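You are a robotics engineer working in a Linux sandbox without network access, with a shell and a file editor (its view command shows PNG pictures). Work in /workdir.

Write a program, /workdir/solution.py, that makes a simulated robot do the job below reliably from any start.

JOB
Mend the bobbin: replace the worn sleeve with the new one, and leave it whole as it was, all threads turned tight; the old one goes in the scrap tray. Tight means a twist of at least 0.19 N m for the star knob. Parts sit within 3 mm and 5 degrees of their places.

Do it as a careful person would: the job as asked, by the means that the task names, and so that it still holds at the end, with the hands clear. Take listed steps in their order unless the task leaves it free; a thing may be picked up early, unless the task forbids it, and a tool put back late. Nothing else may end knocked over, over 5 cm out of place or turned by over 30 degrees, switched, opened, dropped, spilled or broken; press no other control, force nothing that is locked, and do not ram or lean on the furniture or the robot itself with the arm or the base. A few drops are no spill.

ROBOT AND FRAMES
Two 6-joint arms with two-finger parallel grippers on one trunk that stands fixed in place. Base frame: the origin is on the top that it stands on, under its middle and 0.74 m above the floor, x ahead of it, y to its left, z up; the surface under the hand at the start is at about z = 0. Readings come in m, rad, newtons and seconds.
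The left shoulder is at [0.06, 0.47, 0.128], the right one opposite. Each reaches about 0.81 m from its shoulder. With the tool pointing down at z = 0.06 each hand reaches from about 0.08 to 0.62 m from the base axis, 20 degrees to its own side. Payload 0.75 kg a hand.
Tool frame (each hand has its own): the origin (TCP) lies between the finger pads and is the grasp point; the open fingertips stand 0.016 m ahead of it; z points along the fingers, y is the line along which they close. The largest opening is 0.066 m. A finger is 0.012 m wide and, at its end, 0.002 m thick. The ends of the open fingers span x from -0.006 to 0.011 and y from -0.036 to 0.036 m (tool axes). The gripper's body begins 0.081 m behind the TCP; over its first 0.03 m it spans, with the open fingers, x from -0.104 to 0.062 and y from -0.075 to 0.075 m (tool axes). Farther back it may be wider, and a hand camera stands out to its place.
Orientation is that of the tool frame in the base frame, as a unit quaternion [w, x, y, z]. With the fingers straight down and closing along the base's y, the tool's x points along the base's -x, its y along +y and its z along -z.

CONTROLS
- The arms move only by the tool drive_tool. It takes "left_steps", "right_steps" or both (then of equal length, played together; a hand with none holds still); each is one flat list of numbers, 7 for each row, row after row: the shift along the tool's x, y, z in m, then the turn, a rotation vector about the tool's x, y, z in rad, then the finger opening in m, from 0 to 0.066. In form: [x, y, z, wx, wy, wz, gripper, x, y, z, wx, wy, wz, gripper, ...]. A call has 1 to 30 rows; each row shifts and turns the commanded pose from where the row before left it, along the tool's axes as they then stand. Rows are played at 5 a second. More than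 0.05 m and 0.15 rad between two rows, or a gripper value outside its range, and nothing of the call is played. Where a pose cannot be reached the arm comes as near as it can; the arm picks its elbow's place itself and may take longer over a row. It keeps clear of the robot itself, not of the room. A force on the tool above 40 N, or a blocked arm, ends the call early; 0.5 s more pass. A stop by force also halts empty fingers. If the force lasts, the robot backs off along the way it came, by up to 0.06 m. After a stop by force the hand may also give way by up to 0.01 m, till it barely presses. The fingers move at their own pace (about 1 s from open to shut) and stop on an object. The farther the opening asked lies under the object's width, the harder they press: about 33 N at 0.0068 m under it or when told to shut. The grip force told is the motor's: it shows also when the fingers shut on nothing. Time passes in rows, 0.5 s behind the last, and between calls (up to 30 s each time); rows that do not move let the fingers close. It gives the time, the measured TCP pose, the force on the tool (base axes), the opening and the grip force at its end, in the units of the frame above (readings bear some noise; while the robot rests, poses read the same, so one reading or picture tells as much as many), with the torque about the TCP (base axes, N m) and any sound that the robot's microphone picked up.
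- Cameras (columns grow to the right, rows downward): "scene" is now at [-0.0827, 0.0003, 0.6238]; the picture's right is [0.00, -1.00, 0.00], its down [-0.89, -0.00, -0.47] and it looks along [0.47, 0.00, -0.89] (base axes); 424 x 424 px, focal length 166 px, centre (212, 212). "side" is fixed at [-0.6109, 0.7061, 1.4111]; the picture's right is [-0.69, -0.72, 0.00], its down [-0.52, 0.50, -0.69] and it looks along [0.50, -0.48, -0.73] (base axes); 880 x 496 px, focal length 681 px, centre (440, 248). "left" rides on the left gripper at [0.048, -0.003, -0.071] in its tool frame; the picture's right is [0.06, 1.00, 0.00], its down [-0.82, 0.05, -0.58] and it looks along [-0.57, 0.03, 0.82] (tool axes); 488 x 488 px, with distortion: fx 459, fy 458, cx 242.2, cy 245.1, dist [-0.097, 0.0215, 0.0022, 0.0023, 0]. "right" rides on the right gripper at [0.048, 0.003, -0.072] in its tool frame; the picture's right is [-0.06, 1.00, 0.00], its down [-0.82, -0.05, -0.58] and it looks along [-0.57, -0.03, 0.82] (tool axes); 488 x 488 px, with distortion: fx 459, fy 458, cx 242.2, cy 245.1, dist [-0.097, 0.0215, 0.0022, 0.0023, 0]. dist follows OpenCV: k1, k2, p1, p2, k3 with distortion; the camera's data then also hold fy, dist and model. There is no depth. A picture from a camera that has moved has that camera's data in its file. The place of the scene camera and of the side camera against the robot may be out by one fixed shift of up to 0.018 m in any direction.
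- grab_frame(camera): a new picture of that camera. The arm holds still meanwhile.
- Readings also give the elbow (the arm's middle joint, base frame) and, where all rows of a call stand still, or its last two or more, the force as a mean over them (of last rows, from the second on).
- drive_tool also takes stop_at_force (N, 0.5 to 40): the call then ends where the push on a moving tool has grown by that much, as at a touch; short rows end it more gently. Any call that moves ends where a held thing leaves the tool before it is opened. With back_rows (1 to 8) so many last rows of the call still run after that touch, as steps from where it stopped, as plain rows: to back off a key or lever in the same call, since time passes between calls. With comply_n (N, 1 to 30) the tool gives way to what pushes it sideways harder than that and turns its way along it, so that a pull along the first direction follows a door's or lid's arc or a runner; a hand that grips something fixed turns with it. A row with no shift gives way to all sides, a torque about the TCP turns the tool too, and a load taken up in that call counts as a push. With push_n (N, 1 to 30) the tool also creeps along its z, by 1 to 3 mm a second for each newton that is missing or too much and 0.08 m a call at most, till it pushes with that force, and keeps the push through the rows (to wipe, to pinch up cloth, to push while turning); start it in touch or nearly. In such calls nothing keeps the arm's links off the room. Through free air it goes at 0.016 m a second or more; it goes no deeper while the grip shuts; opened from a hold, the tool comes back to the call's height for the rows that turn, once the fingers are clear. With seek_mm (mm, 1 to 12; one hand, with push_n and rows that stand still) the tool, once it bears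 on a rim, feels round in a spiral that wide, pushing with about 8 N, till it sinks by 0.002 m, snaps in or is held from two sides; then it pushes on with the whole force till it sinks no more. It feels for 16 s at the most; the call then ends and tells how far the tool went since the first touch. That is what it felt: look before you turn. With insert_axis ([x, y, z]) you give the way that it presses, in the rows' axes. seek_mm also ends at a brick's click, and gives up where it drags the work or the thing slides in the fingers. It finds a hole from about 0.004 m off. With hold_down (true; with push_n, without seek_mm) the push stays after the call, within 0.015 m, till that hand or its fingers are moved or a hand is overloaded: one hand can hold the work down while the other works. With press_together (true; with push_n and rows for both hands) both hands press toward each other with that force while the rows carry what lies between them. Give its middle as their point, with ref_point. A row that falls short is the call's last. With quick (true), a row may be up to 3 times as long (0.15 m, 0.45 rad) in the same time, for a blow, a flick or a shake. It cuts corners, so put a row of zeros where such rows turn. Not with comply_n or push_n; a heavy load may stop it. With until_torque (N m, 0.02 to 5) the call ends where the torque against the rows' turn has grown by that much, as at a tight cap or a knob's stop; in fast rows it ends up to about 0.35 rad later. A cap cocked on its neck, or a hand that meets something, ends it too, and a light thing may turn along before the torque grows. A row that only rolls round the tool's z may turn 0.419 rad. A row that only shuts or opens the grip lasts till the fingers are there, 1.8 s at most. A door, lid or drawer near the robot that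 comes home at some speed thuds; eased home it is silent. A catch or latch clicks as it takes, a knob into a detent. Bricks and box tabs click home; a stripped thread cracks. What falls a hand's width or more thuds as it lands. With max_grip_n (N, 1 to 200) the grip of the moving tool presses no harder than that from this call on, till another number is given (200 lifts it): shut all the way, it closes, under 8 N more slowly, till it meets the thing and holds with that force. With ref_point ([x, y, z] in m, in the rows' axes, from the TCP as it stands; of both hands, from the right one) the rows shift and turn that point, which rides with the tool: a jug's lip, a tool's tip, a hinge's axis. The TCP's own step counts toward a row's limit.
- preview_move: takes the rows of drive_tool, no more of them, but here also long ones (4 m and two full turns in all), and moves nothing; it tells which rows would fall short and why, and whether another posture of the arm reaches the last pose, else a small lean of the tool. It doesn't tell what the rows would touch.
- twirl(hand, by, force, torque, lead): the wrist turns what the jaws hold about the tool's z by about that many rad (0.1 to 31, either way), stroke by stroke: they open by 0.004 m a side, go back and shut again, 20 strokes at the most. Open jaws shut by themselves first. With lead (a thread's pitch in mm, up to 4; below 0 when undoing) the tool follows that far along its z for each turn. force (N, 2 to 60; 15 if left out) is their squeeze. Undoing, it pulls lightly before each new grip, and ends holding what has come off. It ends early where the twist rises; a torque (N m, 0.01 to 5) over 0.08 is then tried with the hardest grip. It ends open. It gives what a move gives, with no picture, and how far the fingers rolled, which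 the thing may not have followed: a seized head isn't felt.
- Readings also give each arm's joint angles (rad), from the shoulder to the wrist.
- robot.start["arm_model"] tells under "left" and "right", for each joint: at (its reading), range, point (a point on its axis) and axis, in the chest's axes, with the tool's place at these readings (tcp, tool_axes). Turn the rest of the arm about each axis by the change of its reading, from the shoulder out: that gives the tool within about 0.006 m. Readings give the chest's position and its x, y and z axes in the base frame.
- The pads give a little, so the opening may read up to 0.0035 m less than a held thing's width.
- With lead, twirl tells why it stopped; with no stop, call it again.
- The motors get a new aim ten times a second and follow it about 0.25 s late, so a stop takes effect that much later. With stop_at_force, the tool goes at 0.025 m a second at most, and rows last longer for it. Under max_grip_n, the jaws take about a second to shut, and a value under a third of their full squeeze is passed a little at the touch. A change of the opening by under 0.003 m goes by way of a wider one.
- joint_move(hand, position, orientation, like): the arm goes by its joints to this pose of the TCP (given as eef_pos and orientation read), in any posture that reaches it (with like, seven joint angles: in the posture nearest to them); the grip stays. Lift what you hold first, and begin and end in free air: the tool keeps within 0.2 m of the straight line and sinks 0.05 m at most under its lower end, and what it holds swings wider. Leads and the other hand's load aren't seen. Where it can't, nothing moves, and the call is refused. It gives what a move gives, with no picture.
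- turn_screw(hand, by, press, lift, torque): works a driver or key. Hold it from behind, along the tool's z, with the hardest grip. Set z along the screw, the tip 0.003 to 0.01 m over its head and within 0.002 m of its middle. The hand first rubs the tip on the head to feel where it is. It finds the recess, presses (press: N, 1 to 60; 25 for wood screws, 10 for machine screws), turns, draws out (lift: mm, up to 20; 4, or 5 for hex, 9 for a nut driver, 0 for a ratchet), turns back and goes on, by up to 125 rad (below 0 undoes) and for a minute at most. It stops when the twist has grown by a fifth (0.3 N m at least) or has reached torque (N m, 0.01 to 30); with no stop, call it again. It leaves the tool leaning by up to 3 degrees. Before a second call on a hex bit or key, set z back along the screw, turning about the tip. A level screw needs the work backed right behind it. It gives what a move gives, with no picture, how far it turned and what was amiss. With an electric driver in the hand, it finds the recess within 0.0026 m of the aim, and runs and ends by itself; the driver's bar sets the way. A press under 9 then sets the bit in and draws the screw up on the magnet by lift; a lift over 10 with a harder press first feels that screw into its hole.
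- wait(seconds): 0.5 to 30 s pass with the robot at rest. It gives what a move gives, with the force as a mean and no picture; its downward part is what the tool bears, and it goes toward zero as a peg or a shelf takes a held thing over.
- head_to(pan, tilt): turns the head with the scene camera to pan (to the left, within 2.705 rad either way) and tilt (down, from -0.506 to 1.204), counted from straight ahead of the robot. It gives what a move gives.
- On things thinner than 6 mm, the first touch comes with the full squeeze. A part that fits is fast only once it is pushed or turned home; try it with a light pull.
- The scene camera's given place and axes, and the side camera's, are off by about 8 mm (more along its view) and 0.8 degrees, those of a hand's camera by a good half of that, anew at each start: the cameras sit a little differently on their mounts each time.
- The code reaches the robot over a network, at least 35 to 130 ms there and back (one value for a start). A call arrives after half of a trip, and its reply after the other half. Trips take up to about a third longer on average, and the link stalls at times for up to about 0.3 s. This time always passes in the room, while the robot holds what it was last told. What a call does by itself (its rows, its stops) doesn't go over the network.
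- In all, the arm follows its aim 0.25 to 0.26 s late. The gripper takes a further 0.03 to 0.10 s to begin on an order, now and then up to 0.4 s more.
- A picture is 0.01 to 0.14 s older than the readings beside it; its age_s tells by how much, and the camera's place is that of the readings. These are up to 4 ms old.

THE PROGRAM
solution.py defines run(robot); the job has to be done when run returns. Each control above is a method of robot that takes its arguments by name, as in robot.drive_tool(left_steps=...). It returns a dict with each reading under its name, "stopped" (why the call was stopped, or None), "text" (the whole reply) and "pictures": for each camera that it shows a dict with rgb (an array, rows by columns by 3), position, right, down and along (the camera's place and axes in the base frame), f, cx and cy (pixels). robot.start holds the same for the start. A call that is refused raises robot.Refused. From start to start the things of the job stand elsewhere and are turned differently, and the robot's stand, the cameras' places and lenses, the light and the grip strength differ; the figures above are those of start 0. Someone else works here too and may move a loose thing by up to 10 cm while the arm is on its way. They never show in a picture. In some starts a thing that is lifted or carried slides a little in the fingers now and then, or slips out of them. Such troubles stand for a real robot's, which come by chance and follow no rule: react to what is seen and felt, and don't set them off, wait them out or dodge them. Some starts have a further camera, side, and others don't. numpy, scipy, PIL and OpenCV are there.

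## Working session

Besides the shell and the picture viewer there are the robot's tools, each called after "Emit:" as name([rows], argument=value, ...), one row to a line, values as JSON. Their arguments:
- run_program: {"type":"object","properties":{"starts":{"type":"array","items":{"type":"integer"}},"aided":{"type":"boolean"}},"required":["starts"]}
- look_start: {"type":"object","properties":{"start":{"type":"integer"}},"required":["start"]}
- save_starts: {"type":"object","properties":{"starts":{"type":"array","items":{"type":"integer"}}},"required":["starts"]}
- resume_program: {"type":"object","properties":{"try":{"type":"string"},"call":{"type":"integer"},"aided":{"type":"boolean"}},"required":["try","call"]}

Start 0 reads:
time_s: 0.0
left_eef_pos: [0.3331, 0.1168, 0.2697]
left_orientation: [-0.005, 0.003, 1.0, 0.007]
left_force: [-0.4, 0.4, 1.1]
left_ft_torque: [0.01, 0.0, 0.0]
left_opening: 0.0661
left_grasp_force: 0.0
left_joint angles: [0.913, 0.358, 0.0, 0.937, 0.0, 1.862, 0.908]
left_elbow: [0.1571, 0.3401, 0.3868]
right_eef_pos: [0.3075, -0.1733, 0.271]
right_orientation: [-0.004, -0.002, 1.0, -0.005]
right_force: [-0.1, 0.1, -0.6]
right_ft_torque: [-0.01, 0.04, -0.01]
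right_opening: 0.066
right_grasp_force: 0.0
right_joint angles: [0.874, 0.115, 0.0, 1.283, 0.0, 1.758, 0.869]
right_elbow: [0.1193, -0.3955, 0.419]
chest position: [0.0001, 0.0001, 0.1281]
chest axes: [[1.0, -0.0004, 0.0], [0.0004, 1.0, 0.0], [0.0, 0.0, 1.0]]
head pan, tilt: [0.003, 1.087]
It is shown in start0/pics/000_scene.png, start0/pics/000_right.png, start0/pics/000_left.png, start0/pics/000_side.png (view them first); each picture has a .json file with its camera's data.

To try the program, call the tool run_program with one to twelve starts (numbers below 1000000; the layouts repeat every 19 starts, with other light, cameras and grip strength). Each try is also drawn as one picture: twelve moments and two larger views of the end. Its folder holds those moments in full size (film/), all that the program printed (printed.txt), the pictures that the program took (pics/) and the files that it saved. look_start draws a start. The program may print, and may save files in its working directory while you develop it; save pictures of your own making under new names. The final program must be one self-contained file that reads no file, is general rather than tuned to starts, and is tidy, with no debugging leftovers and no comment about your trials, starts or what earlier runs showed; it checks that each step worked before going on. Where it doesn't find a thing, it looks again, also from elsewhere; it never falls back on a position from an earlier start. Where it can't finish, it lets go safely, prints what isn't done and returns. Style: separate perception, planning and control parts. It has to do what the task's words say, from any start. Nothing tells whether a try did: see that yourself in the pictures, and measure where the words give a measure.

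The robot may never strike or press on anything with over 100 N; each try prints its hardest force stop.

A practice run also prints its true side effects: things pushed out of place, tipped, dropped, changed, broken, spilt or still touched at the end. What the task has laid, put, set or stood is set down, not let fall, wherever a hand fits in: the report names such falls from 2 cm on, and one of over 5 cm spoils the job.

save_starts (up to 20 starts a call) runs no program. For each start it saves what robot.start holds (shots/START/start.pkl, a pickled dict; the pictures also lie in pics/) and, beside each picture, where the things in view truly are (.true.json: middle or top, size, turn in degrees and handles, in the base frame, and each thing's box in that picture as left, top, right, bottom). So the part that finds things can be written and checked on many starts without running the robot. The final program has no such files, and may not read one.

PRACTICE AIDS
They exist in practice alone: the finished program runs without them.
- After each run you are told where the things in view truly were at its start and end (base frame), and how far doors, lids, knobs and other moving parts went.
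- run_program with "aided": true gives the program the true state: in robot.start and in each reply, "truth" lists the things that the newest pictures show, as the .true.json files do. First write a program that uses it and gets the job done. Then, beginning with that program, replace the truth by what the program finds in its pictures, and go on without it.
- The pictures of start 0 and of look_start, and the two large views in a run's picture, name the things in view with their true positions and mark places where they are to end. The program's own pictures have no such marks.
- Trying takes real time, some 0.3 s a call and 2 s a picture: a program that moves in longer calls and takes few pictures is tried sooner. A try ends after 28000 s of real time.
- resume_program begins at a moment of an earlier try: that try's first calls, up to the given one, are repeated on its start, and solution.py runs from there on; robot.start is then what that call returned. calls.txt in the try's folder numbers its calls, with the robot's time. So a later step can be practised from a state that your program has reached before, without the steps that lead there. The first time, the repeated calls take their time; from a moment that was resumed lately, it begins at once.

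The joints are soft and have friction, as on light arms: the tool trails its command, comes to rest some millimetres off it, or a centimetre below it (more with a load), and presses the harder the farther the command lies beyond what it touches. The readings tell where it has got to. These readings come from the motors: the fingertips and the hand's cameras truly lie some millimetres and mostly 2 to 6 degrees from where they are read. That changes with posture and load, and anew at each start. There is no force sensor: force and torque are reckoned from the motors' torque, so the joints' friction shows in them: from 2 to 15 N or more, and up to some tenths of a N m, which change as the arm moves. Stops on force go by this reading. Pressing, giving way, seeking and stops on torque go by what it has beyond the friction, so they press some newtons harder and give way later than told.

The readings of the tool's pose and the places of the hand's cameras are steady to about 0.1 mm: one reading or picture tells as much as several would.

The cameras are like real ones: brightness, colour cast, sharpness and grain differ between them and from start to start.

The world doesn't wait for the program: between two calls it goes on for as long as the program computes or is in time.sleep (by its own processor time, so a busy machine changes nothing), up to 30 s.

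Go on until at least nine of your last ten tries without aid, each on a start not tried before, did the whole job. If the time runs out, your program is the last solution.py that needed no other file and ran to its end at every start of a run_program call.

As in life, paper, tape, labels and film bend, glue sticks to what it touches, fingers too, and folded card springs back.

```bash
cd /workdir; ls -laR . | head -50; for f in start0/pics/*.json; do echo $f; cat $f; echo; done; nproc; free -g; python3 -c "import cv2, scipy, numpy; print(cv2.__version__, scipy.__version__, numpy.__version__)"; pip list 2>/dev/null
```

```text
.:
total 16
drwxr-xr-x  4 agent agent 4096 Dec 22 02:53 .
drwxr-xr-x 22 root  root  4096 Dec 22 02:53 ..
drwxr-xr-x  2 agent agent 4096 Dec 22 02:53 pics
drwxr-xr-x  3 agent agent 4096 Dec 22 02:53 start0

./pics:
total 8
drwxr-xr-x 2 agent agent 4096 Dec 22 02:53 .
drwxr-xr-x 4 agent agent 4096 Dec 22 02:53 ..

./start0:
total 12
drwxr-xr-x 3 agent agent 4096 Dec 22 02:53 .
drwxr-xr-x 4 agent agent 4096 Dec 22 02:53 ..
drwxr-xr-x 2 agent agent 4096 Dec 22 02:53 pics

./start0/pics:
total 1308
drwxr-xr-x 2 agent agent   4096 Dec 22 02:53 .
drwxr-xr-x 3 agent agent   4096 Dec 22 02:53 ..
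-rw-r--r-- 1 agent agent    274 Jan  1  1970 000_left.json
-rw-r--r-- 1 agent agent 229552 Jan  1  1970 000_left.png
-rw-r--r-- 1 agent agent    277 Jan  1  1970 000_right.json
-rw-r--r-- 1 agent agent 236761 Jan  1  1970 000_right.png
-rw-r--r-- 1 agent agent    193 Jan  1  1970 000_scene.json
-rw-r--r-- 1 agent agent 236066 Jan  1  1970 000_scene.png
-rw-r--r-- 1 agent agent    200 Jan  1  1970 000_side.json
-rw-r--r-- 1 agent agent 602992 Jan  1  1970 000_side.png
start0/pics/000_left.json
{"position": [0.2864, 0.1127, 0.3421], "right": [-0.0561, 0.9984, 0.0137], "down": [0.8222, 0.0384, 0.5679], "along": [0.5664, 0.0431, -0.823], "f": 459.0, "cx": 242.2, "cy": 245.1, "fy": 458.0, "dist": [-0.097, 0.0215, 0.0022, 0.0023, 0], "model": "radial", "age_s": 0.027}
start0/pics/000_right.json
{"position": [0.2603, -0.1698, 0.3432], "right": [0.0547, 0.9984, -0.0115], "down": [0.8218, -0.0385, 0.5685], "along": [0.5672, -0.0406, -0.8226], "f": 459.0, "cx": 242.2, "cy": 245.1, "fy": 458.0, "dist": [-0.097, 0.0215, 0.0022, 0.0023, 0], "model": "radial", "age_s": 0.03}
start0/pics/000_scene.json
{"position": [-0.0827, 0.0003, 0.6238], "right": [0.0034, -1.0, 0.0], "down": [-0.8853, -0.003, -0.465], "along": [0.465, 0.0016, -0.8853], "f": 165.9, "cx": 212.0, "cy": 212.0, "age_s": 0.048}
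start0/pics/000_side.json
{"position": [-0.6109, 0.7061, 1.4111], "right": [-0.6934, -0.7205, 0.0], "down": [-0.5234, 0.5037, -0.6873], "along": [0.4952, -0.4766, -0.7264], "f": 681.4, "cx": 440.0, "cy": 248.0, "age_s": 0.114}
2
               total        used        free      shared  buff/cache   available
Mem:               3           0           3           0           0           3
Swap:              0           0           0
4.12.0 1.16.1 2.3.5
```

View /workdir/start0/pics/000_scene.png

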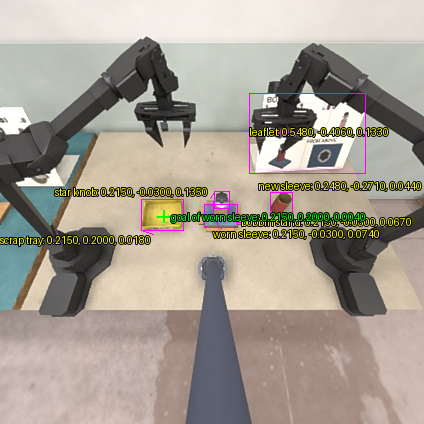

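View /workdir/start0/pics/000_right.png

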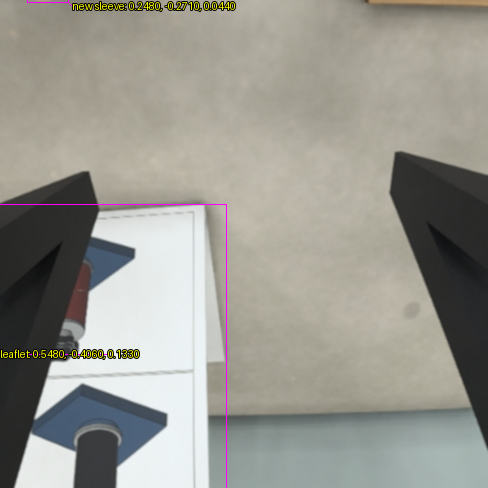

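View /workdir/start0/pics/000_left.png

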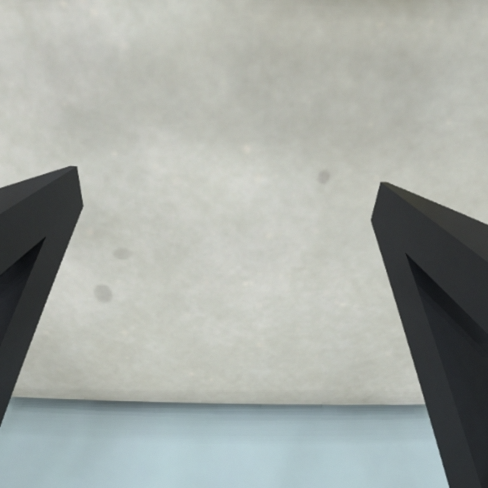

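View /workdir/start0/pics/000_side.png

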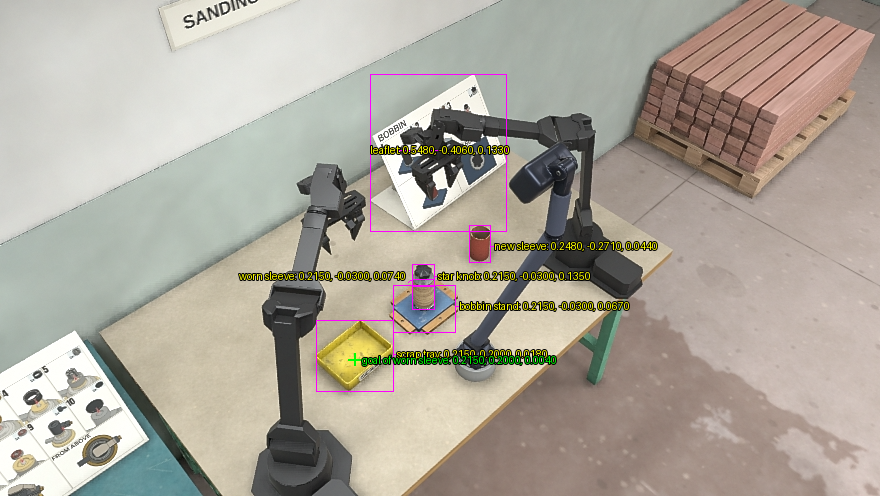

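Emit:
save_starts(starts=[0,1,2,3,4,5,6,7,8,9,10,11,12,13,14,15,16,17,18])

```text
shots/0: start.pkl, pics/000_scene.true.json, pics/000_right.true.json, pics/000_left.true.json, pics/000_side.true.json
shots/1: start.pkl, pics/000_scene.true.json, pics/000_right.true.json, pics/000_left.true.json, pics/000_side.true.json
shots/2: start.pkl, pics/000_scene.true.json, pics/000_right.true.json, pics/000_left.true.json, pics/000_side.true.json
shots/3: start.pkl, pics/000_scene.true.json, pics/000_right.true.json, pics/000_left.true.json, pics/000_side.true.json
shots/4: start.pkl, pics/000_scene.true.json, pics/000_right.true.json, pics/000_left.true.json, pics/000_side.true.json
shots/5: start.pkl, pics/000_scene.true.json, pics/000_right.true.json, pics/000_left.true.json, pics/000_side.true.json
shots/6: start.pkl, pics/000_scene.true.json, pics/000_right.true.json, pics/000_left.true.json, pics/000_side.true.json
shots/7: start.pkl, pics/000_scene.true.json, pics/000_right.true.json, pics/000_left.true.json, pics/000_side.true.json
shots/8: start.pkl, pics/000_scene.true.json, pics/000_right.true.json, pics/000_left.true.json, pics/000_side.true.json
shots/9: start.pkl, pics/000_scene.true.json, pics/000_right.true.json, pics/000_left.true.json, pics/000_side.true.json
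shots/10: start.pkl, pics/000_scene.true.json, pics/000_right.true.json, pics/000_left.true.json, pics/000_side.true.json
shots/11: start.pkl, pics/000_scene.true.json, pics/000_right.true.json, pics/000_left.true.json, pics/000_side.true.json
shots/12: start.pkl, pics/000_scene.true.json, pics/000_right.true.json, pics/000_left.true.json, pics/000_side.true.json
shots/13: start.pkl, pics/000_scene.true.json, pics/000_right.true.json, pics/000_left.true.json, pics/000_side.true.json
shots/14: start.pkl, pics/000_scene.true.json, pics/000_right.true.json, pics/000_left.true.json, pics/000_side.true.json
shots/15: start.pkl, pics/000_scene.true.json, pics/000_right.true.json, pics/000_left.true.json, pics/000_side.true.json
shots/16: start.pkl, pics/000_scene.true.json, pics/000_right.true.json, pics/000_left.true.json, pics/000_side.true.json
shots/17: start.pkl, pics/000_scene.true.json, pics/000_right.true.json, pics/000_left.true.json, pics/000_side.true.json
shots/18: start.pkl, pics/000_scene.true.json, pics/000_right.true.json, pics/000_left.true.json, pics/000_side.true.json
```

```bash
cd /workdir; ls -R shots/0; cat shots/0/pics/000_scene.true.json; echo; python3 -c "
import pickle, json, numpy as np
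s=pickle.load(open('shots/0/start.pkl','rb'))
def show(d,ind=0):
    for k,v in d.items():
        if isinstance(v,dict):
            print(' '*ind+str(k)+':'); show(v,ind+2)
        elif isinstance(v,np.ndarray) and v.size>20: print(' '*ind+str(k),v.shape,v.dtype)
        else: print(' '*ind+str(k),repr(v))
show(s)
"
```

```text
shots/0:
pics
start.pkl

shots/0/pics:
000_left.json
000_left.png
000_left.true.json
000_right.json
000_right.png
000_right.true.json
000_scene.json
000_scene.png
000_scene.true.json
000_side.json
000_side.png
000_side.true.json
{"time_s": 0.0, "things": [{"name": "new sleeve", "centre": [0.248, -0.271, 0.044], "size": [0.055, 0.055, 0.088], "yaw": -35.0, "tilt": 0, "foot_top_z": [0.0, 0.088], "box": [270, 192, 292, 215]}, {"name": "star knob", "centre": [0.215, -0.03, 0.135], "size": [0.054, 0.054, 0.032], "yaw": -90.0, "tilt": 0, "foot_top_z": [0.119, 0.151], "box": [214, 191, 229, 208]}, {"name": "worn sleeve", "centre": [0.215, -0.03, 0.074], "size": [0.055, 0.055, 0.088], "yaw": -90.0, "tilt": 0, "foot_top_z": [0.03, 0.118], "box": [213, 201, 229, 219]}, {"name": "drum scrap", "top": [0.215, 0.2, 0.004], "size": [0.144, 0.114], "yaw": -87.0}, {"name": "bobbin stand", "centre": [0.215, -0.03, 0.067], "size": [0.13, 0.1, 0.133], "yaw": -90.0, "tilt": 0, "foot_top_z": [0.0, 0.133], "box": [204, 204, 237, 227]}, {"name": "scrap tray", "centre": [0.215, 0.2, 0.018], "size": [0.15, 0.12, 0.035], "yaw": -87.0, "tilt": 0, "foot_top_z": [0.0, 0.035], "box": [141, 199, 183, 230]}, {"name": "leaflet", "centre": [0.548, -0.406, 0.133], "size": [0.42, 0.193, 0.265], "yaw": -87.0, "tilt": 0, "foot_top_z": [0.0, 0.265], "box": [249, 93, 365, 173]}]}
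stopped None
text 'time_s: 0.0\nleft_eef_pos: [0.3331, 0.1168, 0.2697]\nleft_orientation: [-0.005, 0.003, 1.0, 0.007]\nleft_force: [-0.4, 0.4, 1.1]\nleft_ft_torque: [0.01, 0.0, 0.0]\nleft_opening: 0.0661\nleft_grasp_force: 0.0\nleft_joint angles: [0.913, 0.358, 0.0, 0.937, 0.0, 1.862, 0.908]\nleft_elbow: [0.1571, 0.3401, 0.3868]\nright_eef_pos: [0.3075, -0.1733, 0.271]\nright_orientation: [-0.004, -0.002, 1.0, -0.005]\nright_force: [-0.1, 0.1, -0.6]\nright_ft_torque: [-0.01, 0.04, -0.01]\nright_opening: 0.066\nright_grasp_force: 0.0\nright_joint angles: [0.874, 0.115, 0.0, 1.283, 0.0, 1.758, 0.869]\nright_elbow: [0.1193, -0.3955, 0.419]\nchest position: [0.0001, 0.0001, 0.1281]\nchest axes: [[1.0, -0.0004, 0.0], [0.0004, 1.0, 0.0], [0.0, 0.0, 1.0]]\nhead pan, tilt: [0.003, 1.087]'
time_s 0.0
left_eef_pos [0.3331, 0.1168, 0.2697]
left_orientation [-0.005, 0.003, 1.0, 0.007]
left_force [-0.4, 0.4, 1.1]
left_ft_torque [0.01, 0.0, 0.0]
left_opening 0.0661
left_grasp_force 0.0
left_joint angles [0.913, 0.358, 0.0, 0.937, 0.0, 1.862, 0.908]
left_elbow [0.1571, 0.3401, 0.3868]
right_eef_pos [0.3075, -0.1733, 0.271]
right_orientation [-0.004, -0.002, 1.0, -0.005]
right_force [-0.1, 0.1, -0.6]
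right_ft_torque [-0.01, 0.04, -0.01]
right_opening 0.066
right_grasp_force 0.0
right_joint angles [0.874, 0.115, 0.0, 1.283, 0.0, 1.758, 0.869]
right_elbow [0.1193, -0.3955, 0.419]
chest position [0.0001, 0.0001, 0.1281]
chest axes [[1.0, -0.0004, 0.0], [0.0004, 1.0, 0.0], [0.0, 0.0, 1.0]]
head pan, tilt [0.003, 1.087]
pictures:
  scene:
    position array([-8.270e-02,  3.000e-04,  6.238e-01])
    right array([ 0.0034, -1.    ,  0.    ])
    down array([-0.8853, -0.003 , -0.465 ])
    along array([ 0.465 ,  0.0016, -0.8853])
    f 165.9
    cx 212.0
    cy 212.0
    age_s 0.048
    rgb (424, 424, 3) uint8
  right:
    position array([ 0.2603, -0.1698,  0.3432])
    right array([ 0.0547,  0.9984, -0.0115])
    down array([ 0.8218, -0.0385,  0.5685])
    along array([ 0.5672, -0.0406, -0.8226])
    f 459.0
    cx 242.2
    cy 245.1
    fy 458.0
    dist array([-0.097 ,  0.0215,  0.0022,  0.0023,  0.    ])
    model 'radial'
    age_s 0.03
    rgb (488, 488, 3) uint8
  left:
    position array([0.2864, 0.1127, 0.3421])
    right array([-0.0561,  0.9984,  0.0137])
    down array([0.8222, 0.0384, 0.5679])
    along array([ 0.5664,  0.0431, -0.823 ])
    f 459.0
    cx 242.2
    cy 245.1
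    fy 458.0
    dist array([-0.097 ,  0.0215,  0.0022,  0.0023,  0.    ])
    model 'radial'
    age_s 0.027
    rgb (488, 488, 3) uint8
  side:
    position array([-0.6109,  0.7061,  1.4111])
    right array([-0.6934, -0.7205,  0.    ])
    down array([-0.5234,  0.5037, -0.6873])
    along array([ 0.4952, -0.4766, -0.7264])
    f 681.4
    cx 440.0
    cy 248.0
    age_s 0.114
    rgb (496, 880, 3) uint8
arm_model:
  left:
    at [0.91298, 0.35832, 0.0, 0.93811, -0.00035, 1.86279, 0.90792]
    range [[-3.05433, 3.05433], [-1.81514, 1.22173], [0.0, 0.0], [0.03491, 3.10669], [-3.05433, 3.05433], [-1.8326, 2.19911], [-3.05433, 3.05433]]
    point [[0.06, 0.47, -0.048], [0.06, 0.47, 0.0], [0.06, 0.47, 0.0], [0.1584, 0.3426, 0.2601], [0.2761, 0.1903, 0.3143], [0.335, 0.1141, 0.3414], [0.3339, 0.1156, 0.2366]]
    axis [[0.0, 0.0, -1.0], [0.7913, 0.6114, 0.0], [0.0, 0.0, 0.0], [0.7913, 0.6114, 0.0], [-0.5885, 0.7617, -0.2709], [0.7912, 0.6115, 0.0004], [0.0105, -0.0142, 0.9998]]
    slides [False, False, False, False, False, False, False]
    tcp [0.333, 0.1169, 0.1417]
    tool_axes [[-0.9999, 0.0041, 0.0097], [0.0042, 0.9999, 0.0141], [-0.0097, 0.0141, -0.9999]]
  right:
    at [0.87493, 0.11519, 0.0, 1.28299, 0.0007, 1.7572, 0.86952]
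    range [[-3.05433, 3.05433], [-1.81514, 1.22173], [0.0, 0.0], [0.03491, 3.10669], [-3.05433, 3.05433], [-1.8326, 2.19911], [-3.05433, 3.05433]]
    point [[0.06, -0.47, -0.048], [0.06, -0.47, 0.0], [0.06, -0.47, 0.0], [0.12, -0.3981, 0.2912], [0.2463, -0.2469, 0.3255], [0.3095, -0.1713, 0.3427], [0.3085, -0.1723, 0.238]]
    axis [[0.0, 0.0, 1.0], [-0.7676, 0.641, 0.0], [0.0, 0.0, 0.0], [-0.7676, 0.641, 0.0], [0.6315, 0.7561, 0.1717], [-0.7676, 0.6409, 0.0006], [-0.0093, -0.0102, -0.9999]]
    slides [False, False, False, False, False, False, False]
    tcp [0.3077, -0.1733, 0.143]
    tool_axes [[-1.0, -0.0047, 0.0086], [-0.0048, 0.9999, -0.0101], [-0.0085, -0.0101, -0.9999]]
```

```bash
cd /workdir; python3 -c "
import pickle, json, numpy as np
for i in range(19):
    s=pickle.load(open(f'shots/{i}/start.pkl','rb'))
    t=json.load(open(f'shots/{i}/pics/000_scene.true.json'))
    print(i, s['left_eef_pos'], s['right_eef_pos'], s['head pan, tilt'], s['chest position'], list(s['pictures']), s['pictures']['scene']['f'], s['pictures']['left']['f'], s['pictures']['scene']['position'])
    for th in t['things']:
        print('    ', th['name'], th.get('centre',th.get('top')), th['size'], th['yaw'], th.get('foot_top_z'))
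"
python3 -c "
import cv2, numpy as np
ims=[cv2.imread(f'shots/{i}/pics/000_scene.png') for i in range(19)]
ims.append(np.zeros_like(ims[0]))
ims=[cv2.resize(im[70:320,60:364],None,fx=1.5,fy=1.5,interpolation=cv2.INTER_CUBIC) for im in ims]
cv2.imwrite('pics/scenes.png',np.vstack([np.hstack(ims[r*4:r*4+4]) for r in range(5)]))
"
```

```text
0 [0.3331, 0.1168, 0.2697] [0.3075, -0.1733, 0.271] [0.003, 1.087] [0.0001, 0.0001, 0.1281] ['scene', 'right', 'left', 'side'] 165.9 459.0 [-8.270e-02  3.000e-04  6.238e-01]
     new sleeve [0.248, -0.271, 0.044] [0.055, 0.055, 0.088] -35.0 [0.0, 0.088]
     star knob [0.215, -0.03, 0.135] [0.054, 0.054, 0.032] -90.0 [0.119, 0.151]
     worn sleeve [0.215, -0.03, 0.074] [0.055, 0.055, 0.088] -90.0 [0.03, 0.118]
     drum scrap [0.215, 0.2, 0.004] [0.144, 0.114] -87.0 None
     bobbin stand [0.215, -0.03, 0.067] [0.13, 0.1, 0.133] -90.0 [0.0, 0.133]
     scrap tray [0.215, 0.2, 0.018] [0.15, 0.12, 0.035] -87.0 [0.0, 0.035]
     leaflet [0.548, -0.406, 0.133] [0.42, 0.193, 0.265] -87.0 [0.0, 0.265]
1 [0.2964, 0.192, 0.2708] [0.2879, -0.0278, 0.2675] [0.492, 1.061] [-0.0001, 0.0, 0.1281] ['scene', 'right', 'left', 'side'] 176.2 459.0 [-0.0898  0.0377  0.6258]
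     new sleeve [0.103, -0.019, 0.044] [0.055, 0.055, 0.088] -13.0 [0.0, 0.088]
     star knob [0.265, 0.02, 0.135] [0.054, 0.054, 0.032] -90.0 [0.119, 0.151]
     worn sleeve [0.265, 0.02, 0.074] [0.055, 0.055, 0.088] -90.0 [0.03, 0.118]
     drum scrap [0.265, 0.25, 0.004] [0.144, 0.114] -87.0 None
     bobbin stand [0.265, 0.02, 0.067] [0.13, 0.1, 0.133] -90.0 [0.0, 0.133]
     scrap tray [0.265, 0.25, 0.018] [0.15, 0.12, 0.035] -87.0 [0.0, 0.035]
     leaflet [0.371, -0.333, 0.133] [0.42, 0.193, 0.265] -90.0 [0.0, 0.265]
2 [0.2565, 0.1337, 0.3019] [0.3096, -0.1687, 0.2709] [0.063, 1.157] [-0.0001, 0.0, 0.1281] ['scene', 'right', 'left', 'side'] 187.5 459.0 [-0.0897  0.0044  0.6185]
     new sleeve [0.162, -0.132, 0.044] [0.055, 0.055, 0.088] -165.0 [0.0, 0.088]
     star knob [0.265, -0.03, 0.135] [0.054, 0.054, 0.032] -90.0 [0.119, 0.151]
     worn sleeve [0.265, -0.03, 0.074] [0.055, 0.055, 0.088] -90.0 [0.03, 0.118]
     drum scrap [0.265, 0.2, 0.004] [0.144, 0.114] -87.0 None
     bobbin stand [0.265, -0.03, 0.067] [0.13, 0.1, 0.133] -90.0 [0.0, 0.133]
     scrap tray [0.265, 0.2, 0.018] [0.15, 0.12, 0.035] -87.0 [0.0, 0.035]
     leaflet [0.414, -0.406, 0.133] [0.42, 0.193, 0.265] -81.0 [0.0, 0.265]
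3 [0.3971, 0.4706, 0.297] [0.2953, -0.2966, 0.3024] [0.023, 1.148] [0.0001, -0.0001, 0.1279] ['scene', 'right', 'left', 'side'] 164.0 459.0 [-0.0887  0.0017  0.6192]
     new sleeve [0.2, -0.256, 0.044] [0.055, 0.055, 0.088] 153.0 [0.0, 0.088]
     star knob [0.165, -0.08, 0.135] [0.054, 0.054, 0.032] -90.0 [0.119, 0.151]
     worn sleeve [0.165, -0.08, 0.074] [0.055, 0.055, 0.088] -90.0 [0.03, 0.118]
     drum scrap [0.165, 0.15, 0.004] [0.144, 0.114] -87.0 None
     leaflet [0.431, -0.399, 0.133] [0.42, 0.193, 0.265] -88.0 [0.0, 0.265]
     bobbin stand [0.165, -0.08, 0.067] [0.13, 0.1, 0.133] -90.0 [0.0, 0.133]
     leaflet [0.409, 0.83, 0.133] [0.42, 0.193, 0.265] -90.0 [0.0, 0.265]
4 [0.3008, 0.4703, 0.3249] [0.2988, -0.2931, 0.3352] [-0.115, 1.201] [-0.0001, 0.0, 0.1279] ['scene', 'right', 'left', 'side'] 196.0 459.0 [-0.0942 -0.0076  0.6156]
     new sleeve [0.11, -0.242, 0.044] [0.055, 0.055, 0.088] 4.0 [0.0, 0.088]
     star knob [0.165, -0.08, 0.135] [0.054, 0.054, 0.032] -90.0 [0.119, 0.151]
     worn sleeve [0.165, -0.08, 0.074] [0.055, 0.055, 0.088] -90.0 [0.03, 0.118]
     drum scrap [0.165, 0.15, 0.004] [0.144, 0.114] -87.0 None
     leaflet [0.462, -0.403, 0.133] [0.42, 0.193, 0.265] -90.0 [0.0, 0.265]
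     bobbin stand [0.165, -0.08, 0.067] [0.13, 0.1, 0.133] -90.0 [0.0, 0.133]
     leaflet [0.409, 0.83, 0.133] [0.42, 0.193, 0.265] -90.0 [0.0, 0.265]
5 [0.3829, 0.4067, 0.2712] [0.301, -0.4705, 0.325] [0.192, 1.077] [0.0001, -0.0, 0.128] ['scene', 'right', 'left', 'side'] 216.6 459.0 [-0.0833  0.0149  0.6245]
     new sleeve [0.14, -0.119, 0.044] [0.055, 0.055, 0.088] -136.0 [0.0, 0.088]
     star knob [0.215, 0.07, 0.135] [0.054, 0.054, 0.032] -90.0 [0.119, 0.151]
     worn sleeve [0.215, 0.07, 0.074] [0.055, 0.055, 0.088] -90.0 [0.03, 0.118]
     drum scrap [0.215, 0.3, 0.004] [0.144, 0.114] -87.0 None
     leaflet [0.35, -0.312, 0.133] [0.42, 0.193, 0.265] -85.0 [0.0, 0.265]
     scrap tray [0.215, 0.3, 0.018] [0.15, 0.12, 0.035] -87.0 [0.0, 0.035]
     bobbin stand [0.215, 0.07, 0.067] [0.13, 0.1, 0.133] -90.0 [0.0, 0.133]
6 [0.277, 0.0798, 0.2699] [0.3177, -0.1538, 0.2704] [0.026, 1.133] [-0.0001, -0.0001, 0.1281] ['scene', 'right', 'left', 'side'] 180.6 459.0 [-0.087   0.0018  0.6204]
     new sleeve [0.218, -0.195, 0.044] [0.055, 0.055, 0.088] 130.0 [0.0, 0.088]
     star knob [0.215, -0.03, 0.135] [0.054, 0.054, 0.032] -90.0 [0.119, 0.151]
     worn sleeve [0.215, -0.03, 0.074] [0.055, 0.055, 0.088] -90.0 [0.03, 0.118]
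     drum scrap [0.215, 0.2, 0.004] [0.144, 0.114] -87.0 None
     bobbin stand [0.215, -0.03, 0.067] [0.13, 0.1, 0.133] -90.0 [0.0, 0.133]
     scrap tray [0.215, 0.2, 0.018] [0.15, 0.12, 0.035] -87.0 [0.0, 0.035]
     leaflet [0.421, -0.427, 0.133] [0.42, 0.193, 0.265] -84.0 [0.0, 0.265]
7 [0.3963, 0.4708, 0.2654] [0.3263, -0.4632, 0.2718] [-0.239, 1.201] [0.0, 0.0002, 0.1282] ['scene', 'right', 'left', 'side'] 211.8 459.0 [-0.0957 -0.0156  0.6157]
     new sleeve [0.109, -0.294, 0.044] [0.055, 0.055, 0.088] -17.0 [0.0, 0.088]
     star knob [0.165, -0.08, 0.135] [0.054, 0.054, 0.032] -90.0 [0.119, 0.151]
     worn sleeve [0.165, -0.08, 0.074] [0.055, 0.055, 0.088] -90.0 [0.03, 0.118]
     drum scrap [0.165, 0.15, 0.004] [0.144, 0.114] -87.0 None
     leaflet [0.482, -0.392, 0.133] [0.42, 0.193, 0.265] -84.0 [0.0, 0.265]
     leaflet [0.409, 0.83, 0.133] [0.42, 0.193, 0.265] -90.0 [0.0, 0.265]
8 [0.397, 0.4695, 0.2895] [0.2966, -0.2955, 0.293] [-0.099, 1.201] [0.0001, 0.0001, 0.128] ['scene', 'right', 'left', 'side'] 158.1 459.0 [-0.0941 -0.0065  0.6156]
     new sleeve [0.234, -0.214, 0.044] [0.055, 0.055, 0.088] 86.0 [0.0, 0.088]
     star knob [0.165, -0.08, 0.135] [0.054, 0.054, 0.032] -90.0 [0.119, 0.151]
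     worn sleeve [0.165, -0.08, 0.074] [0.055, 0.055, 0.088] -90.0 [0.03, 0.118]
     drum scrap [0.165, 0.15, 0.004] [0.144, 0.114] -87.0 None
     leaflet [0.502, -0.414, 0.133] [0.42, 0.193, 0.265] -109.0 [0.0, 0.265]
     bobbin stand [0.165, -0.08, 0.067] [0.13, 0.1, 0.133] -90.0 [0.0, 0.133]
     leaflet [0.409, 0.83, 0.133] [0.42, 0.193, 0.265] -90.0 [0.0, 0.265]
9 [0.2821, 0.0585, 0.2695] [0.3778, -0.3439, 0.2715] [0.188, 1.089] [-0.0001, 0.0001, 0.1281] ['scene', 'right', 'left', 'side'] 193.4 459.0 [-0.0844  0.0145  0.6236]
     new sleeve [0.305, -0.172, 0.044] [0.055, 0.055, 0.088] 135.0 [0.0, 0.088]
     star knob [0.165, -0.08, 0.135] [0.054, 0.054, 0.032] -90.0 [0.119, 0.151]
     worn sleeve [0.165, -0.08, 0.074] [0.055, 0.055, 0.088] -90.0 [0.03, 0.118]
     drum scrap [0.165, 0.15, 0.004] [0.144, 0.114] -87.0 None
     leaflet [0.445, -0.468, 0.133] [0.42, 0.193, 0.265] -79.0 [0.0, 0.265]
     bobbin stand [0.165, -0.08, 0.067] [0.13, 0.1, 0.133] -90.0 [0.0, 0.133]
     scrap tray [0.165, 0.15, 0.018] [0.15, 0.12, 0.035] -87.0 [0.0, 0.035]
10 [0.3317, 0.1197, 0.2699] [0.2614, -0.1227, 0.3028] [0.098, 1.1] [-0.0, -0.0, 0.1278] ['scene', 'right', 'left', 'side'] 202.5 459.0 [-0.0843  0.0075  0.6228]
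     new sleeve [0.151, -0.173, 0.044] [0.055, 0.055, 0.088] 24.0 [0.0, 0.088]
     star knob [0.215, -0.03, 0.135] [0.054, 0.054, 0.032] -90.0 [0.119, 0.151]
     worn sleeve [0.215, -0.03, 0.074] [0.055, 0.055, 0.088] -90.0 [0.03, 0.118]
     drum scrap [0.215, 0.2, 0.004] [0.144, 0.114] -87.0 None
     bobbin stand [0.215, -0.03, 0.067] [0.13, 0.1, 0.133] -90.0 [0.0, 0.133]
     scrap tray [0.215, 0.2, 0.018] [0.15, 0.12, 0.035] -87.0 [0.0, 0.035]
     leaflet [0.434, -0.336, 0.133] [0.42, 0.193, 0.265] -78.0 [0.0, 0.265]
11 [0.3971, 0.4696, 0.3035] [0.3166, -0.3365, 0.3099] [-0.237, 0.965] [-0.0, 0.0001, 0.128] ['scene', 'right', 'left', 'side'] 171.0 459.0 [-0.0744 -0.0208  0.6338]
     new sleeve [0.254, -0.41, 0.044] [0.055, 0.055, 0.088] 130.0 [0.0, 0.088]
     star knob [0.265, -0.08, 0.135] [0.054, 0.054, 0.032] -90.0 [0.119, 0.151]
     worn sleeve [0.265, -0.08, 0.074] [0.055, 0.055, 0.088] -90.0 [0.03, 0.118]
     drum scrap [0.265, 0.15, 0.004] [0.144, 0.114] -87.0 None
     leaflet [0.546, -0.404, 0.133] [0.42, 0.193, 0.265] -84.0 [0.0, 0.265]
     bobbin stand [0.265, -0.08, 0.067] [0.13, 0.1, 0.133] -90.0 [0.0, 0.133]
     leaflet [0.509, 0.83, 0.133] [0.42, 0.193, 0.265] -90.0 [0.0, 0.265]
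12 [0.3003, 0.4693, 0.3158] [0.2883, -0.3033, 0.3198] [-0.37, 1.025] [0.0, 0.0001, 0.1279] ['scene', 'right', 'left', 'side'] 164.2 459.0 [-0.0827 -0.03    0.6288]
     new sleeve [0.266, -0.364, 0.044] [0.055, 0.055, 0.088] -160.0 [0.0, 0.088]
     star knob [0.215, -0.13, 0.135] [0.054, 0.054, 0.032] -90.0 [0.119, 0.151]
     worn sleeve [0.215, -0.13, 0.074] [0.055, 0.055, 0.088] -90.0 [0.03, 0.118]
     drum scrap [0.215, 0.1, 0.004] [0.144, 0.114] -87.0 None
     leaflet [0.486, -0.447, 0.133] [0.42, 0.193, 0.265] -109.0 [0.0, 0.265]
     bobbin stand [0.215, -0.13, 0.067] [0.13, 0.1, 0.133] -90.0 [0.0, 0.133]
     leaflet [0.459, 0.78, 0.133] [0.42, 0.193, 0.265] -90.0 [0.0, 0.265]
13 [0.3209, 0.1459, 0.2704] [0.3321, -0.1195, 0.2705] [0.002, 1.075] [0.0, 0.0, 0.128] ['scene', 'right', 'left', 'side'] 217.2 459.0 [-8.160e-02  1.000e-04  6.247e-01]
     new sleeve [0.109, -0.222, 0.044] [0.055, 0.055, 0.088] 58.0 [0.0, 0.088]
     star knob [0.165, 0.02, 0.135] [0.054, 0.054, 0.032] -90.0 [0.119, 0.151]
     worn sleeve [0.165, 0.02, 0.074] [0.055, 0.055, 0.088] -90.0 [0.03, 0.118]
     drum scrap [0.165, 0.25, 0.004] [0.144, 0.114] -87.0 None
     leaflet [0.337, -0.335, 0.133] [0.42, 0.193, 0.265] -84.0 [0.0, 0.265]
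     bobbin stand [0.165, 0.02, 0.067] [0.13, 0.1, 0.133] -90.0 [0.0, 0.133]
     scrap tray [0.165, 0.25, 0.018] [0.15, 0.12, 0.035] -87.0 [0.0, 0.035]
14 [0.3005, 0.4694, 0.3251] [0.2752, -0.3815, 0.3455] [-0.04, 1.018] [-0.0001, -0.0001, 0.1278] ['scene', 'right', 'left', 'side'] 174.4 459.0 [-0.0765 -0.0033  0.6294]
     new sleeve [0.066, -0.152, 0.044] [0.055, 0.055, 0.088] 100.0 [0.0, 0.088]
     star knob [0.215, -0.13, 0.135] [0.054, 0.054, 0.032] -90.0 [0.119, 0.151]
     worn sleeve [0.215, -0.13, 0.074] [0.055, 0.055, 0.088] -90.0 [0.03, 0.118]
     drum scrap [0.215, 0.1, 0.004] [0.144, 0.114] -87.0 None
     leaflet [0.421, -0.419, 0.133] [0.42, 0.193, 0.265] -85.0 [0.0, 0.265]
     bobbin stand [0.215, -0.13, 0.067] [0.13, 0.1, 0.133] -90.0 [0.0, 0.133]
     leaflet [0.459, 0.78, 0.133] [0.42, 0.193, 0.265] -90.0 [0.0, 0.265]
15 [0.2789, 0.0734, 0.2698] [0.3266, -0.134, 0.2705] [-0.003, 0.998] [0.0, -0.0, 0.128] ['scene', 'right', 'left', 'side'] 193.0 459.0 [-7.49e-02 -3.00e-04  6.31e-01]
     new sleeve [0.368, -0.192, 0.044] [0.055, 0.055, 0.088] 102.0 [0.0, 0.088]
     star knob [0.215, -0.03, 0.135] [0.054, 0.054, 0.032] -90.0 [0.119, 0.151]
     worn sleeve [0.215, -0.03, 0.074] [0.055, 0.055, 0.088] -90.0 [0.03, 0.118]
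     drum scrap [0.215, 0.2, 0.004] [0.144, 0.114] -87.0 None
     bobbin stand [0.215, -0.03, 0.067] [0.13, 0.1, 0.133] -90.0 [0.0, 0.133]
     scrap tray [0.215, 0.2, 0.018] [0.15, 0.12, 0.035] -87.0 [0.0, 0.035]
     leaflet [0.555, -0.394, 0.133] [0.42, 0.193, 0.265] -89.0 [0.0, 0.265]
16 [0.2785, 0.0737, 0.2696] [0.2991, -0.1874, 0.2707] [0.017, 0.995] [-0.0, 0.0, 0.128] ['scene', 'right', 'left', 'side'] 179.0 459.0 [-0.0746  0.0015  0.6312]
     new sleeve [0.209, -0.24, 0.044] [0.055, 0.055, 0.088] -27.0 [0.0, 0.088]
     star knob [0.215, -0.03, 0.135] [0.054, 0.054, 0.032] -90.0 [0.119, 0.151]
     worn sleeve [0.215, -0.03, 0.074] [0.055, 0.055, 0.088] -90.0 [0.03, 0.118]
     drum scrap [0.215, 0.2, 0.004] [0.144, 0.114] -87.0 None
     bobbin stand [0.215, -0.03, 0.067] [0.13, 0.1, 0.133] -90.0 [0.0, 0.133]
     scrap tray [0.215, 0.2, 0.018] [0.15, 0.12, 0.035] -87.0 [0.0, 0.035]
     leaflet [0.519, -0.373, 0.133] [0.42, 0.193, 0.265] -75.0 [0.0, 0.265]
17 [0.2702, 0.1015, 0.309] [0.3072, -0.1741, 0.2708] [-0.086, 1.119] [-0.0001, -0.0, 0.1281] ['scene', 'right', 'left', 'side'] 158.2 459.0 [-0.0861 -0.0064  0.6213]
     new sleeve [0.138, -0.171, 0.044] [0.055, 0.055, 0.088] -14.0 [0.0, 0.088]
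     star knob [0.215, -0.03, 0.135] [0.054, 0.054, 0.032] -90.0 [0.119, 0.151]
     worn sleeve [0.215, -0.03, 0.074] [0.055, 0.055, 0.088] -90.0 [0.03, 0.118]
     drum scrap [0.215, 0.2, 0.004] [0.144, 0.114] -87.0 None
     leaflet [0.411, -0.323, 0.133] [0.42, 0.193, 0.265] -87.0 [0.0, 0.265]
     bobbin stand [0.215, -0.03, 0.067] [0.13, 0.1, 0.133] -90.0 [0.0, 0.133]
     scrap tray [0.215, 0.2, 0.018] [0.15, 0.12, 0.035] -87.0 [0.0, 0.035]
18 [0.2852, 0.0426, 0.2693] [0.2963, -0.1919, 0.2924] [-0.133, 1.068] [-0.0001, -0.0, 0.128] ['scene', 'right', 'left', 'side'] 214.8 459.0 [-0.0818 -0.0105  0.6251]
     new sleeve [0.11, -0.229, 0.044] [0.055, 0.055, 0.088] -115.0 [0.0, 0.088]
     star knob [0.265, -0.08, 0.135] [0.054, 0.054, 0.032] -90.0 [0.119, 0.151]
     worn sleeve [0.265, -0.08, 0.074] [0.055, 0.055, 0.088] -90.0 [0.03, 0.118]
     drum scrap [0.265, 0.15, 0.004] [0.144, 0.114] -87.0 None
     bobbin stand [0.265, -0.08, 0.067] [0.13, 0.1, 0.133] -90.0 [0.0, 0.133]
     scrap tray [0.265, 0.15, 0.018] [0.15, 0.12, 0.035] -87.0 [0.0, 0.035]
     leaflet [0.474, -0.44, 0.133] [0.42, 0.193, 0.265] -74.0 [0.0, 0.265]
```

View /workdir/pics/scenes.png

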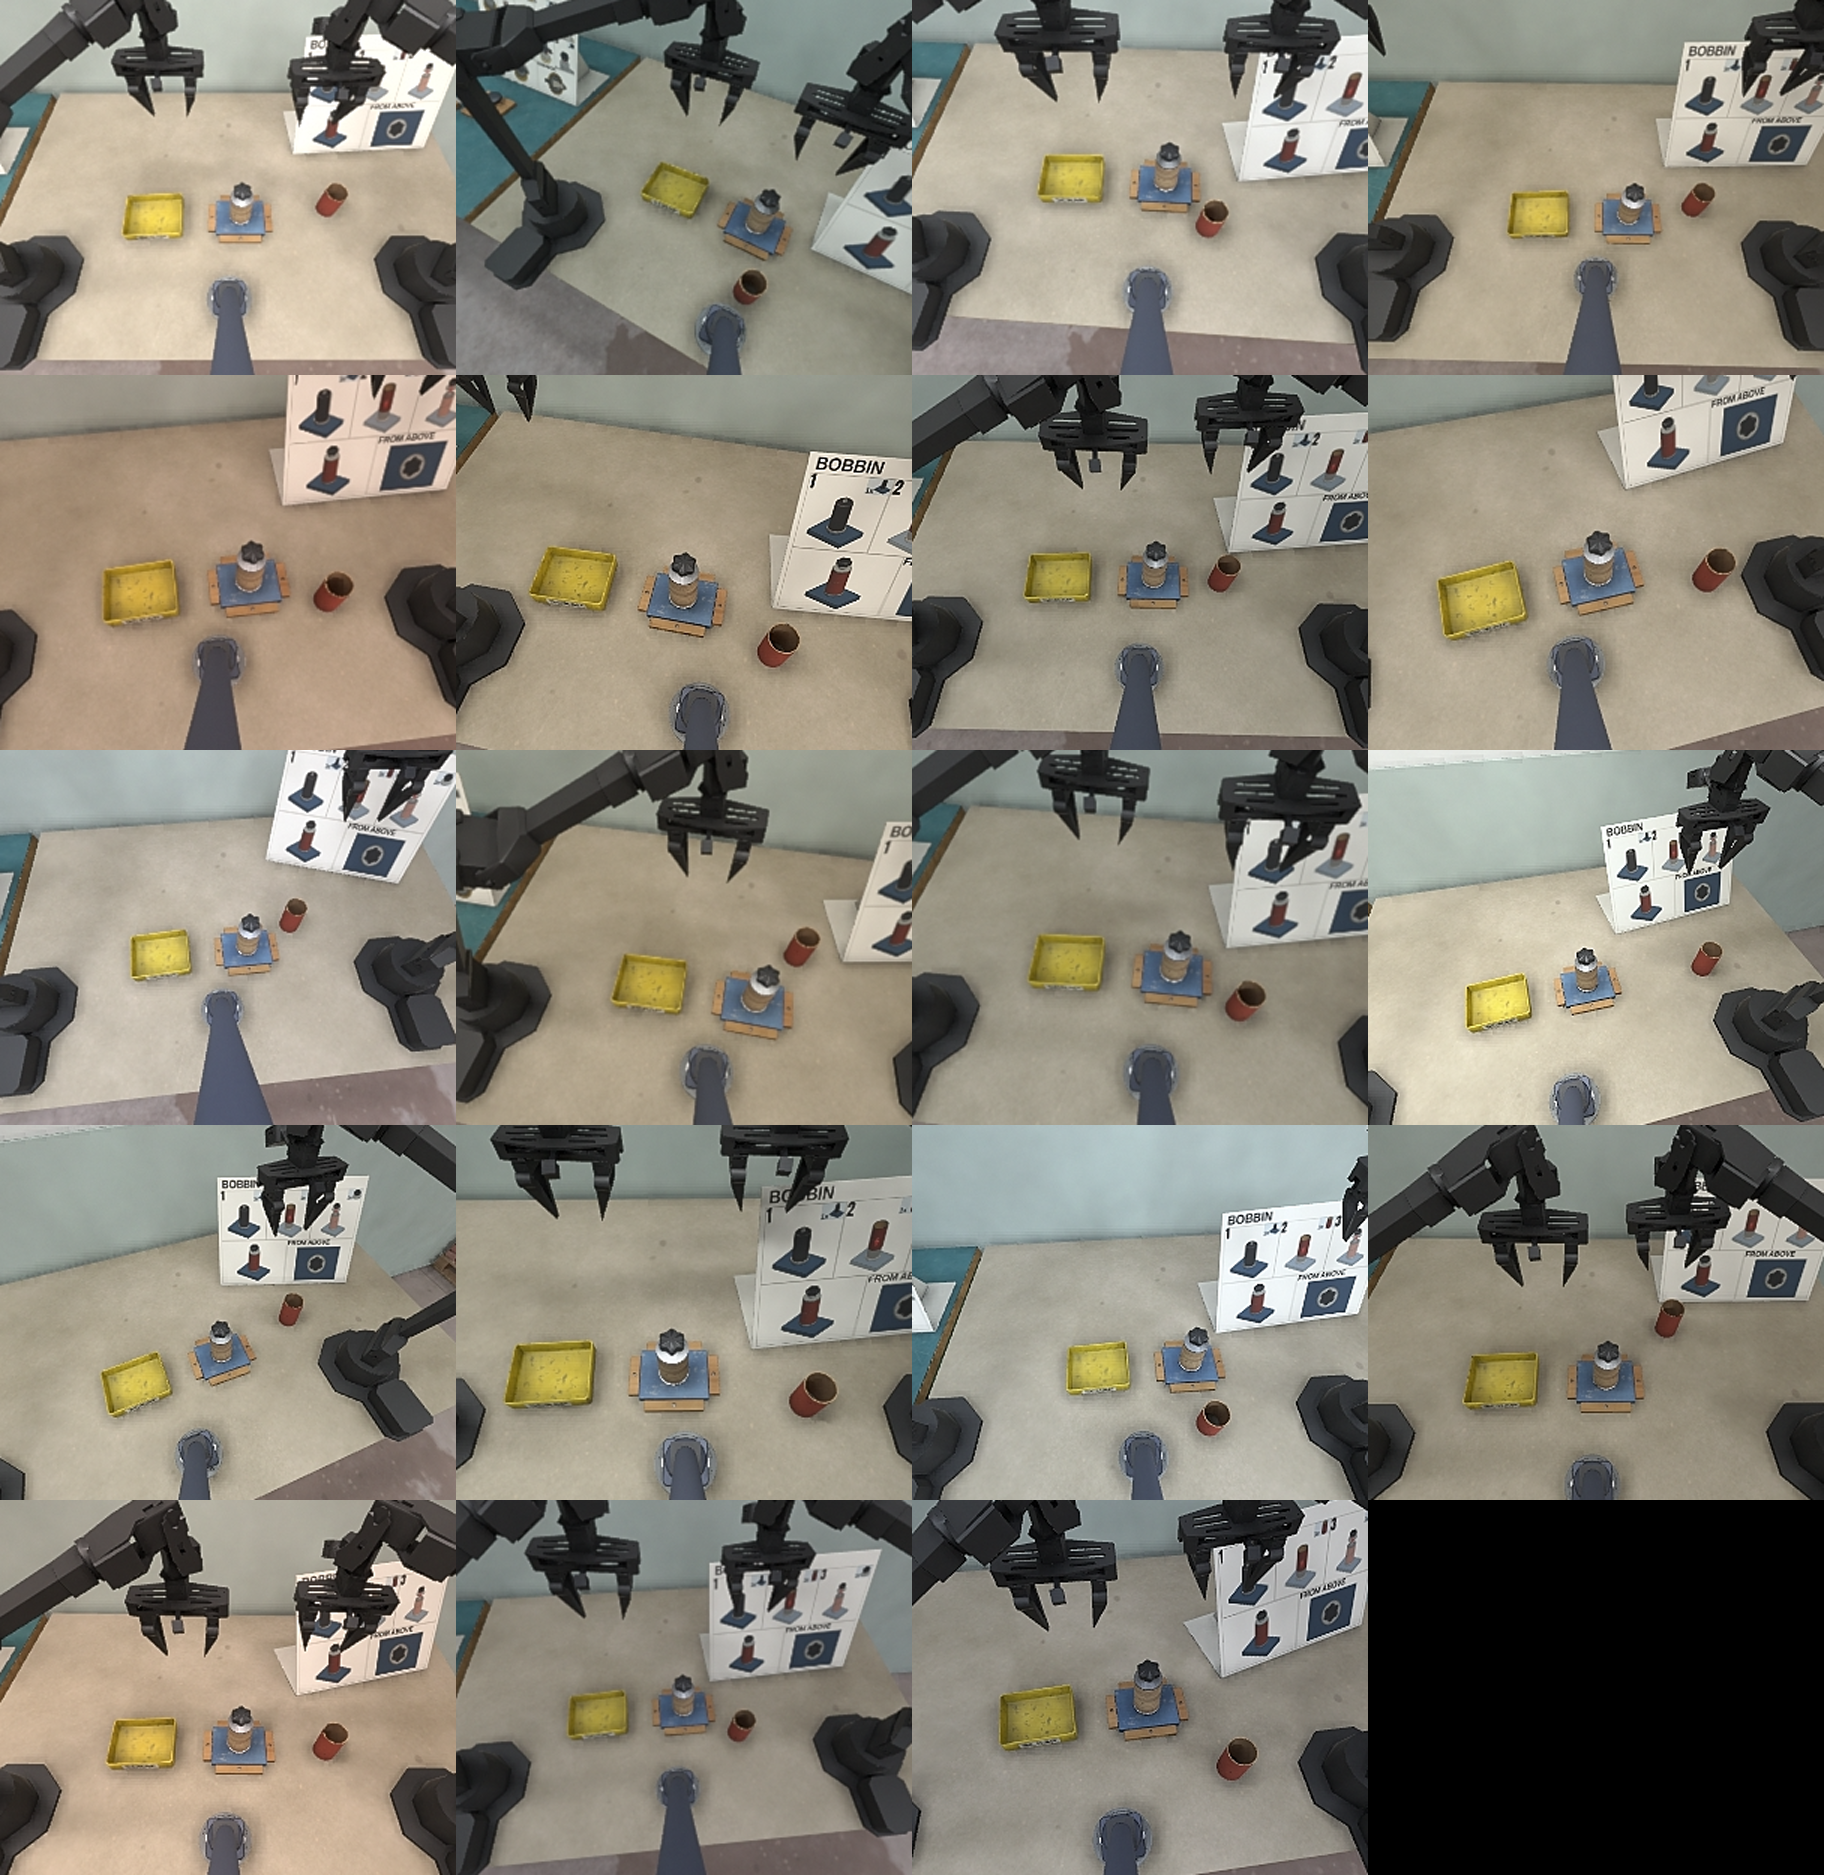

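```bash
cd /workdir; mkdir -p dev; cat > solution.py <<'EOF'
import numpy as np, cv2, pickle, os, sys
from scipy.spatial.transform import Rotation as Rot

def quat(q): return Rot.from_quat([q[1],q[2],q[3],q[0]]).as_matrix()
def pose(r,h): return np.array(r[h+'_eef_pos']), quat(r[h+'_orientation'])
def look_R(direction, xhint):
    # tool orientation whose camera looks along direction
    d=np.array(direction,float); d/=np.linalg.norm(d)
    x=np.array(xhint,float); x-=d*(x@d); x/=np.linalg.norm(x)
    y=np.cross(d,x)
    C=np.stack([x,y,d],1)
    a=np.array([-0.57,0,0.82]); a/=np.linalg.norm(a)
    Ct=np.stack([np.cross([0,1,0],a),[0,1,0],a],1)
    return C@Ct.T
def rows(p0,R0,p1,R1,g):
    rv=Rot.from_matrix(R0.T@R1).as_rotvec()
    n=int(max(1,np.ceil(np.linalg.norm(p1-p0)/0.03),np.ceil(np.linalg.norm(rv)/0.12)))
    out=[];R=R0
    for i in range(n):
        out+= list(R.T@(p1-p0)/n)+list(rv/n)+[g]
        R=R@Rot.from_rotvec(rv/n).as_matrix()
    return [float(v) for v in out]
def run(robot):
    print(os.getcwd(), os.listdir('.'), sys.version)
    print([a for a in dir(robot) if not a.startswith('__')])
    r=robot.start
    print(r.get('truth'))
    cmd={h:pose(r,h) for h in ('left','right')}
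    def go(h,p,R,g=0.066):
        p=np.array(p,float)
        rr=rows(*cmd[h],p,R,g)
        for i in range(0,len(rr),210):
            r=robot.drive_tool(**{h+'_steps':rr[i:i+210]})
        cmd[h]=(p,R)
        pm,Rm=pose(r,h)
        print(h,'cmd',p,'meas',pm,'rot err',np.degrees(Rot.from_matrix(Rm@R.T).as_rotvec()).round(1),r['stopped'],list(r.get('pictures',{})))
        return r
    D=np.diag([-1.,1,-1])
    R=look_R([1,0,-0.35],[0,0,-1])
    print(R)
    r=go('right',[0.25,-0.40,0.27],D)
    print(r['text'])
    r=go('right',[0.25,-0.40,0.22],R)
    f=robot.grab_frame(camera='right'); print(f['text'], list(f))
    r=go('right',[0.36,-0.45,0.22],R)
    f=robot.grab_frame(camera='right')
    r=go('right',[0.36,-0.30,0.22],R)
    f=robot.grab_frame(camera='right')
    r=go('right',[0.30,-0.30,0.27],D)
    r=go('left',[0.33,0.25,0.27],D)
    Rz=lambda a: Rot.from_euler('z',a,degrees=True).as_matrix()
    for z in (0.30,0.25,0.20,0.18):
        r=go('right',[0.215,-0.03,z],Rz(60)@D)
        f=robot.grab_frame(camera='right')
    print(f.get('truth'))
    r=go('right',[0.215,-0.03,0.25],Rz(60)@D)
    r=go('right',[0.248,-0.271,0.2],Rz(60)@D)
    f=robot.grab_frame(camera='right')
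    R=look_R([0,-1,-0.3],[0,0,-1])
    r=go('left',[0.215,0.1,0.2],R)
    r=go('left',[0.215,0.06,0.14],R)
    f=robot.grab_frame(camera='left')
EOF
```

```text
(no output)
```

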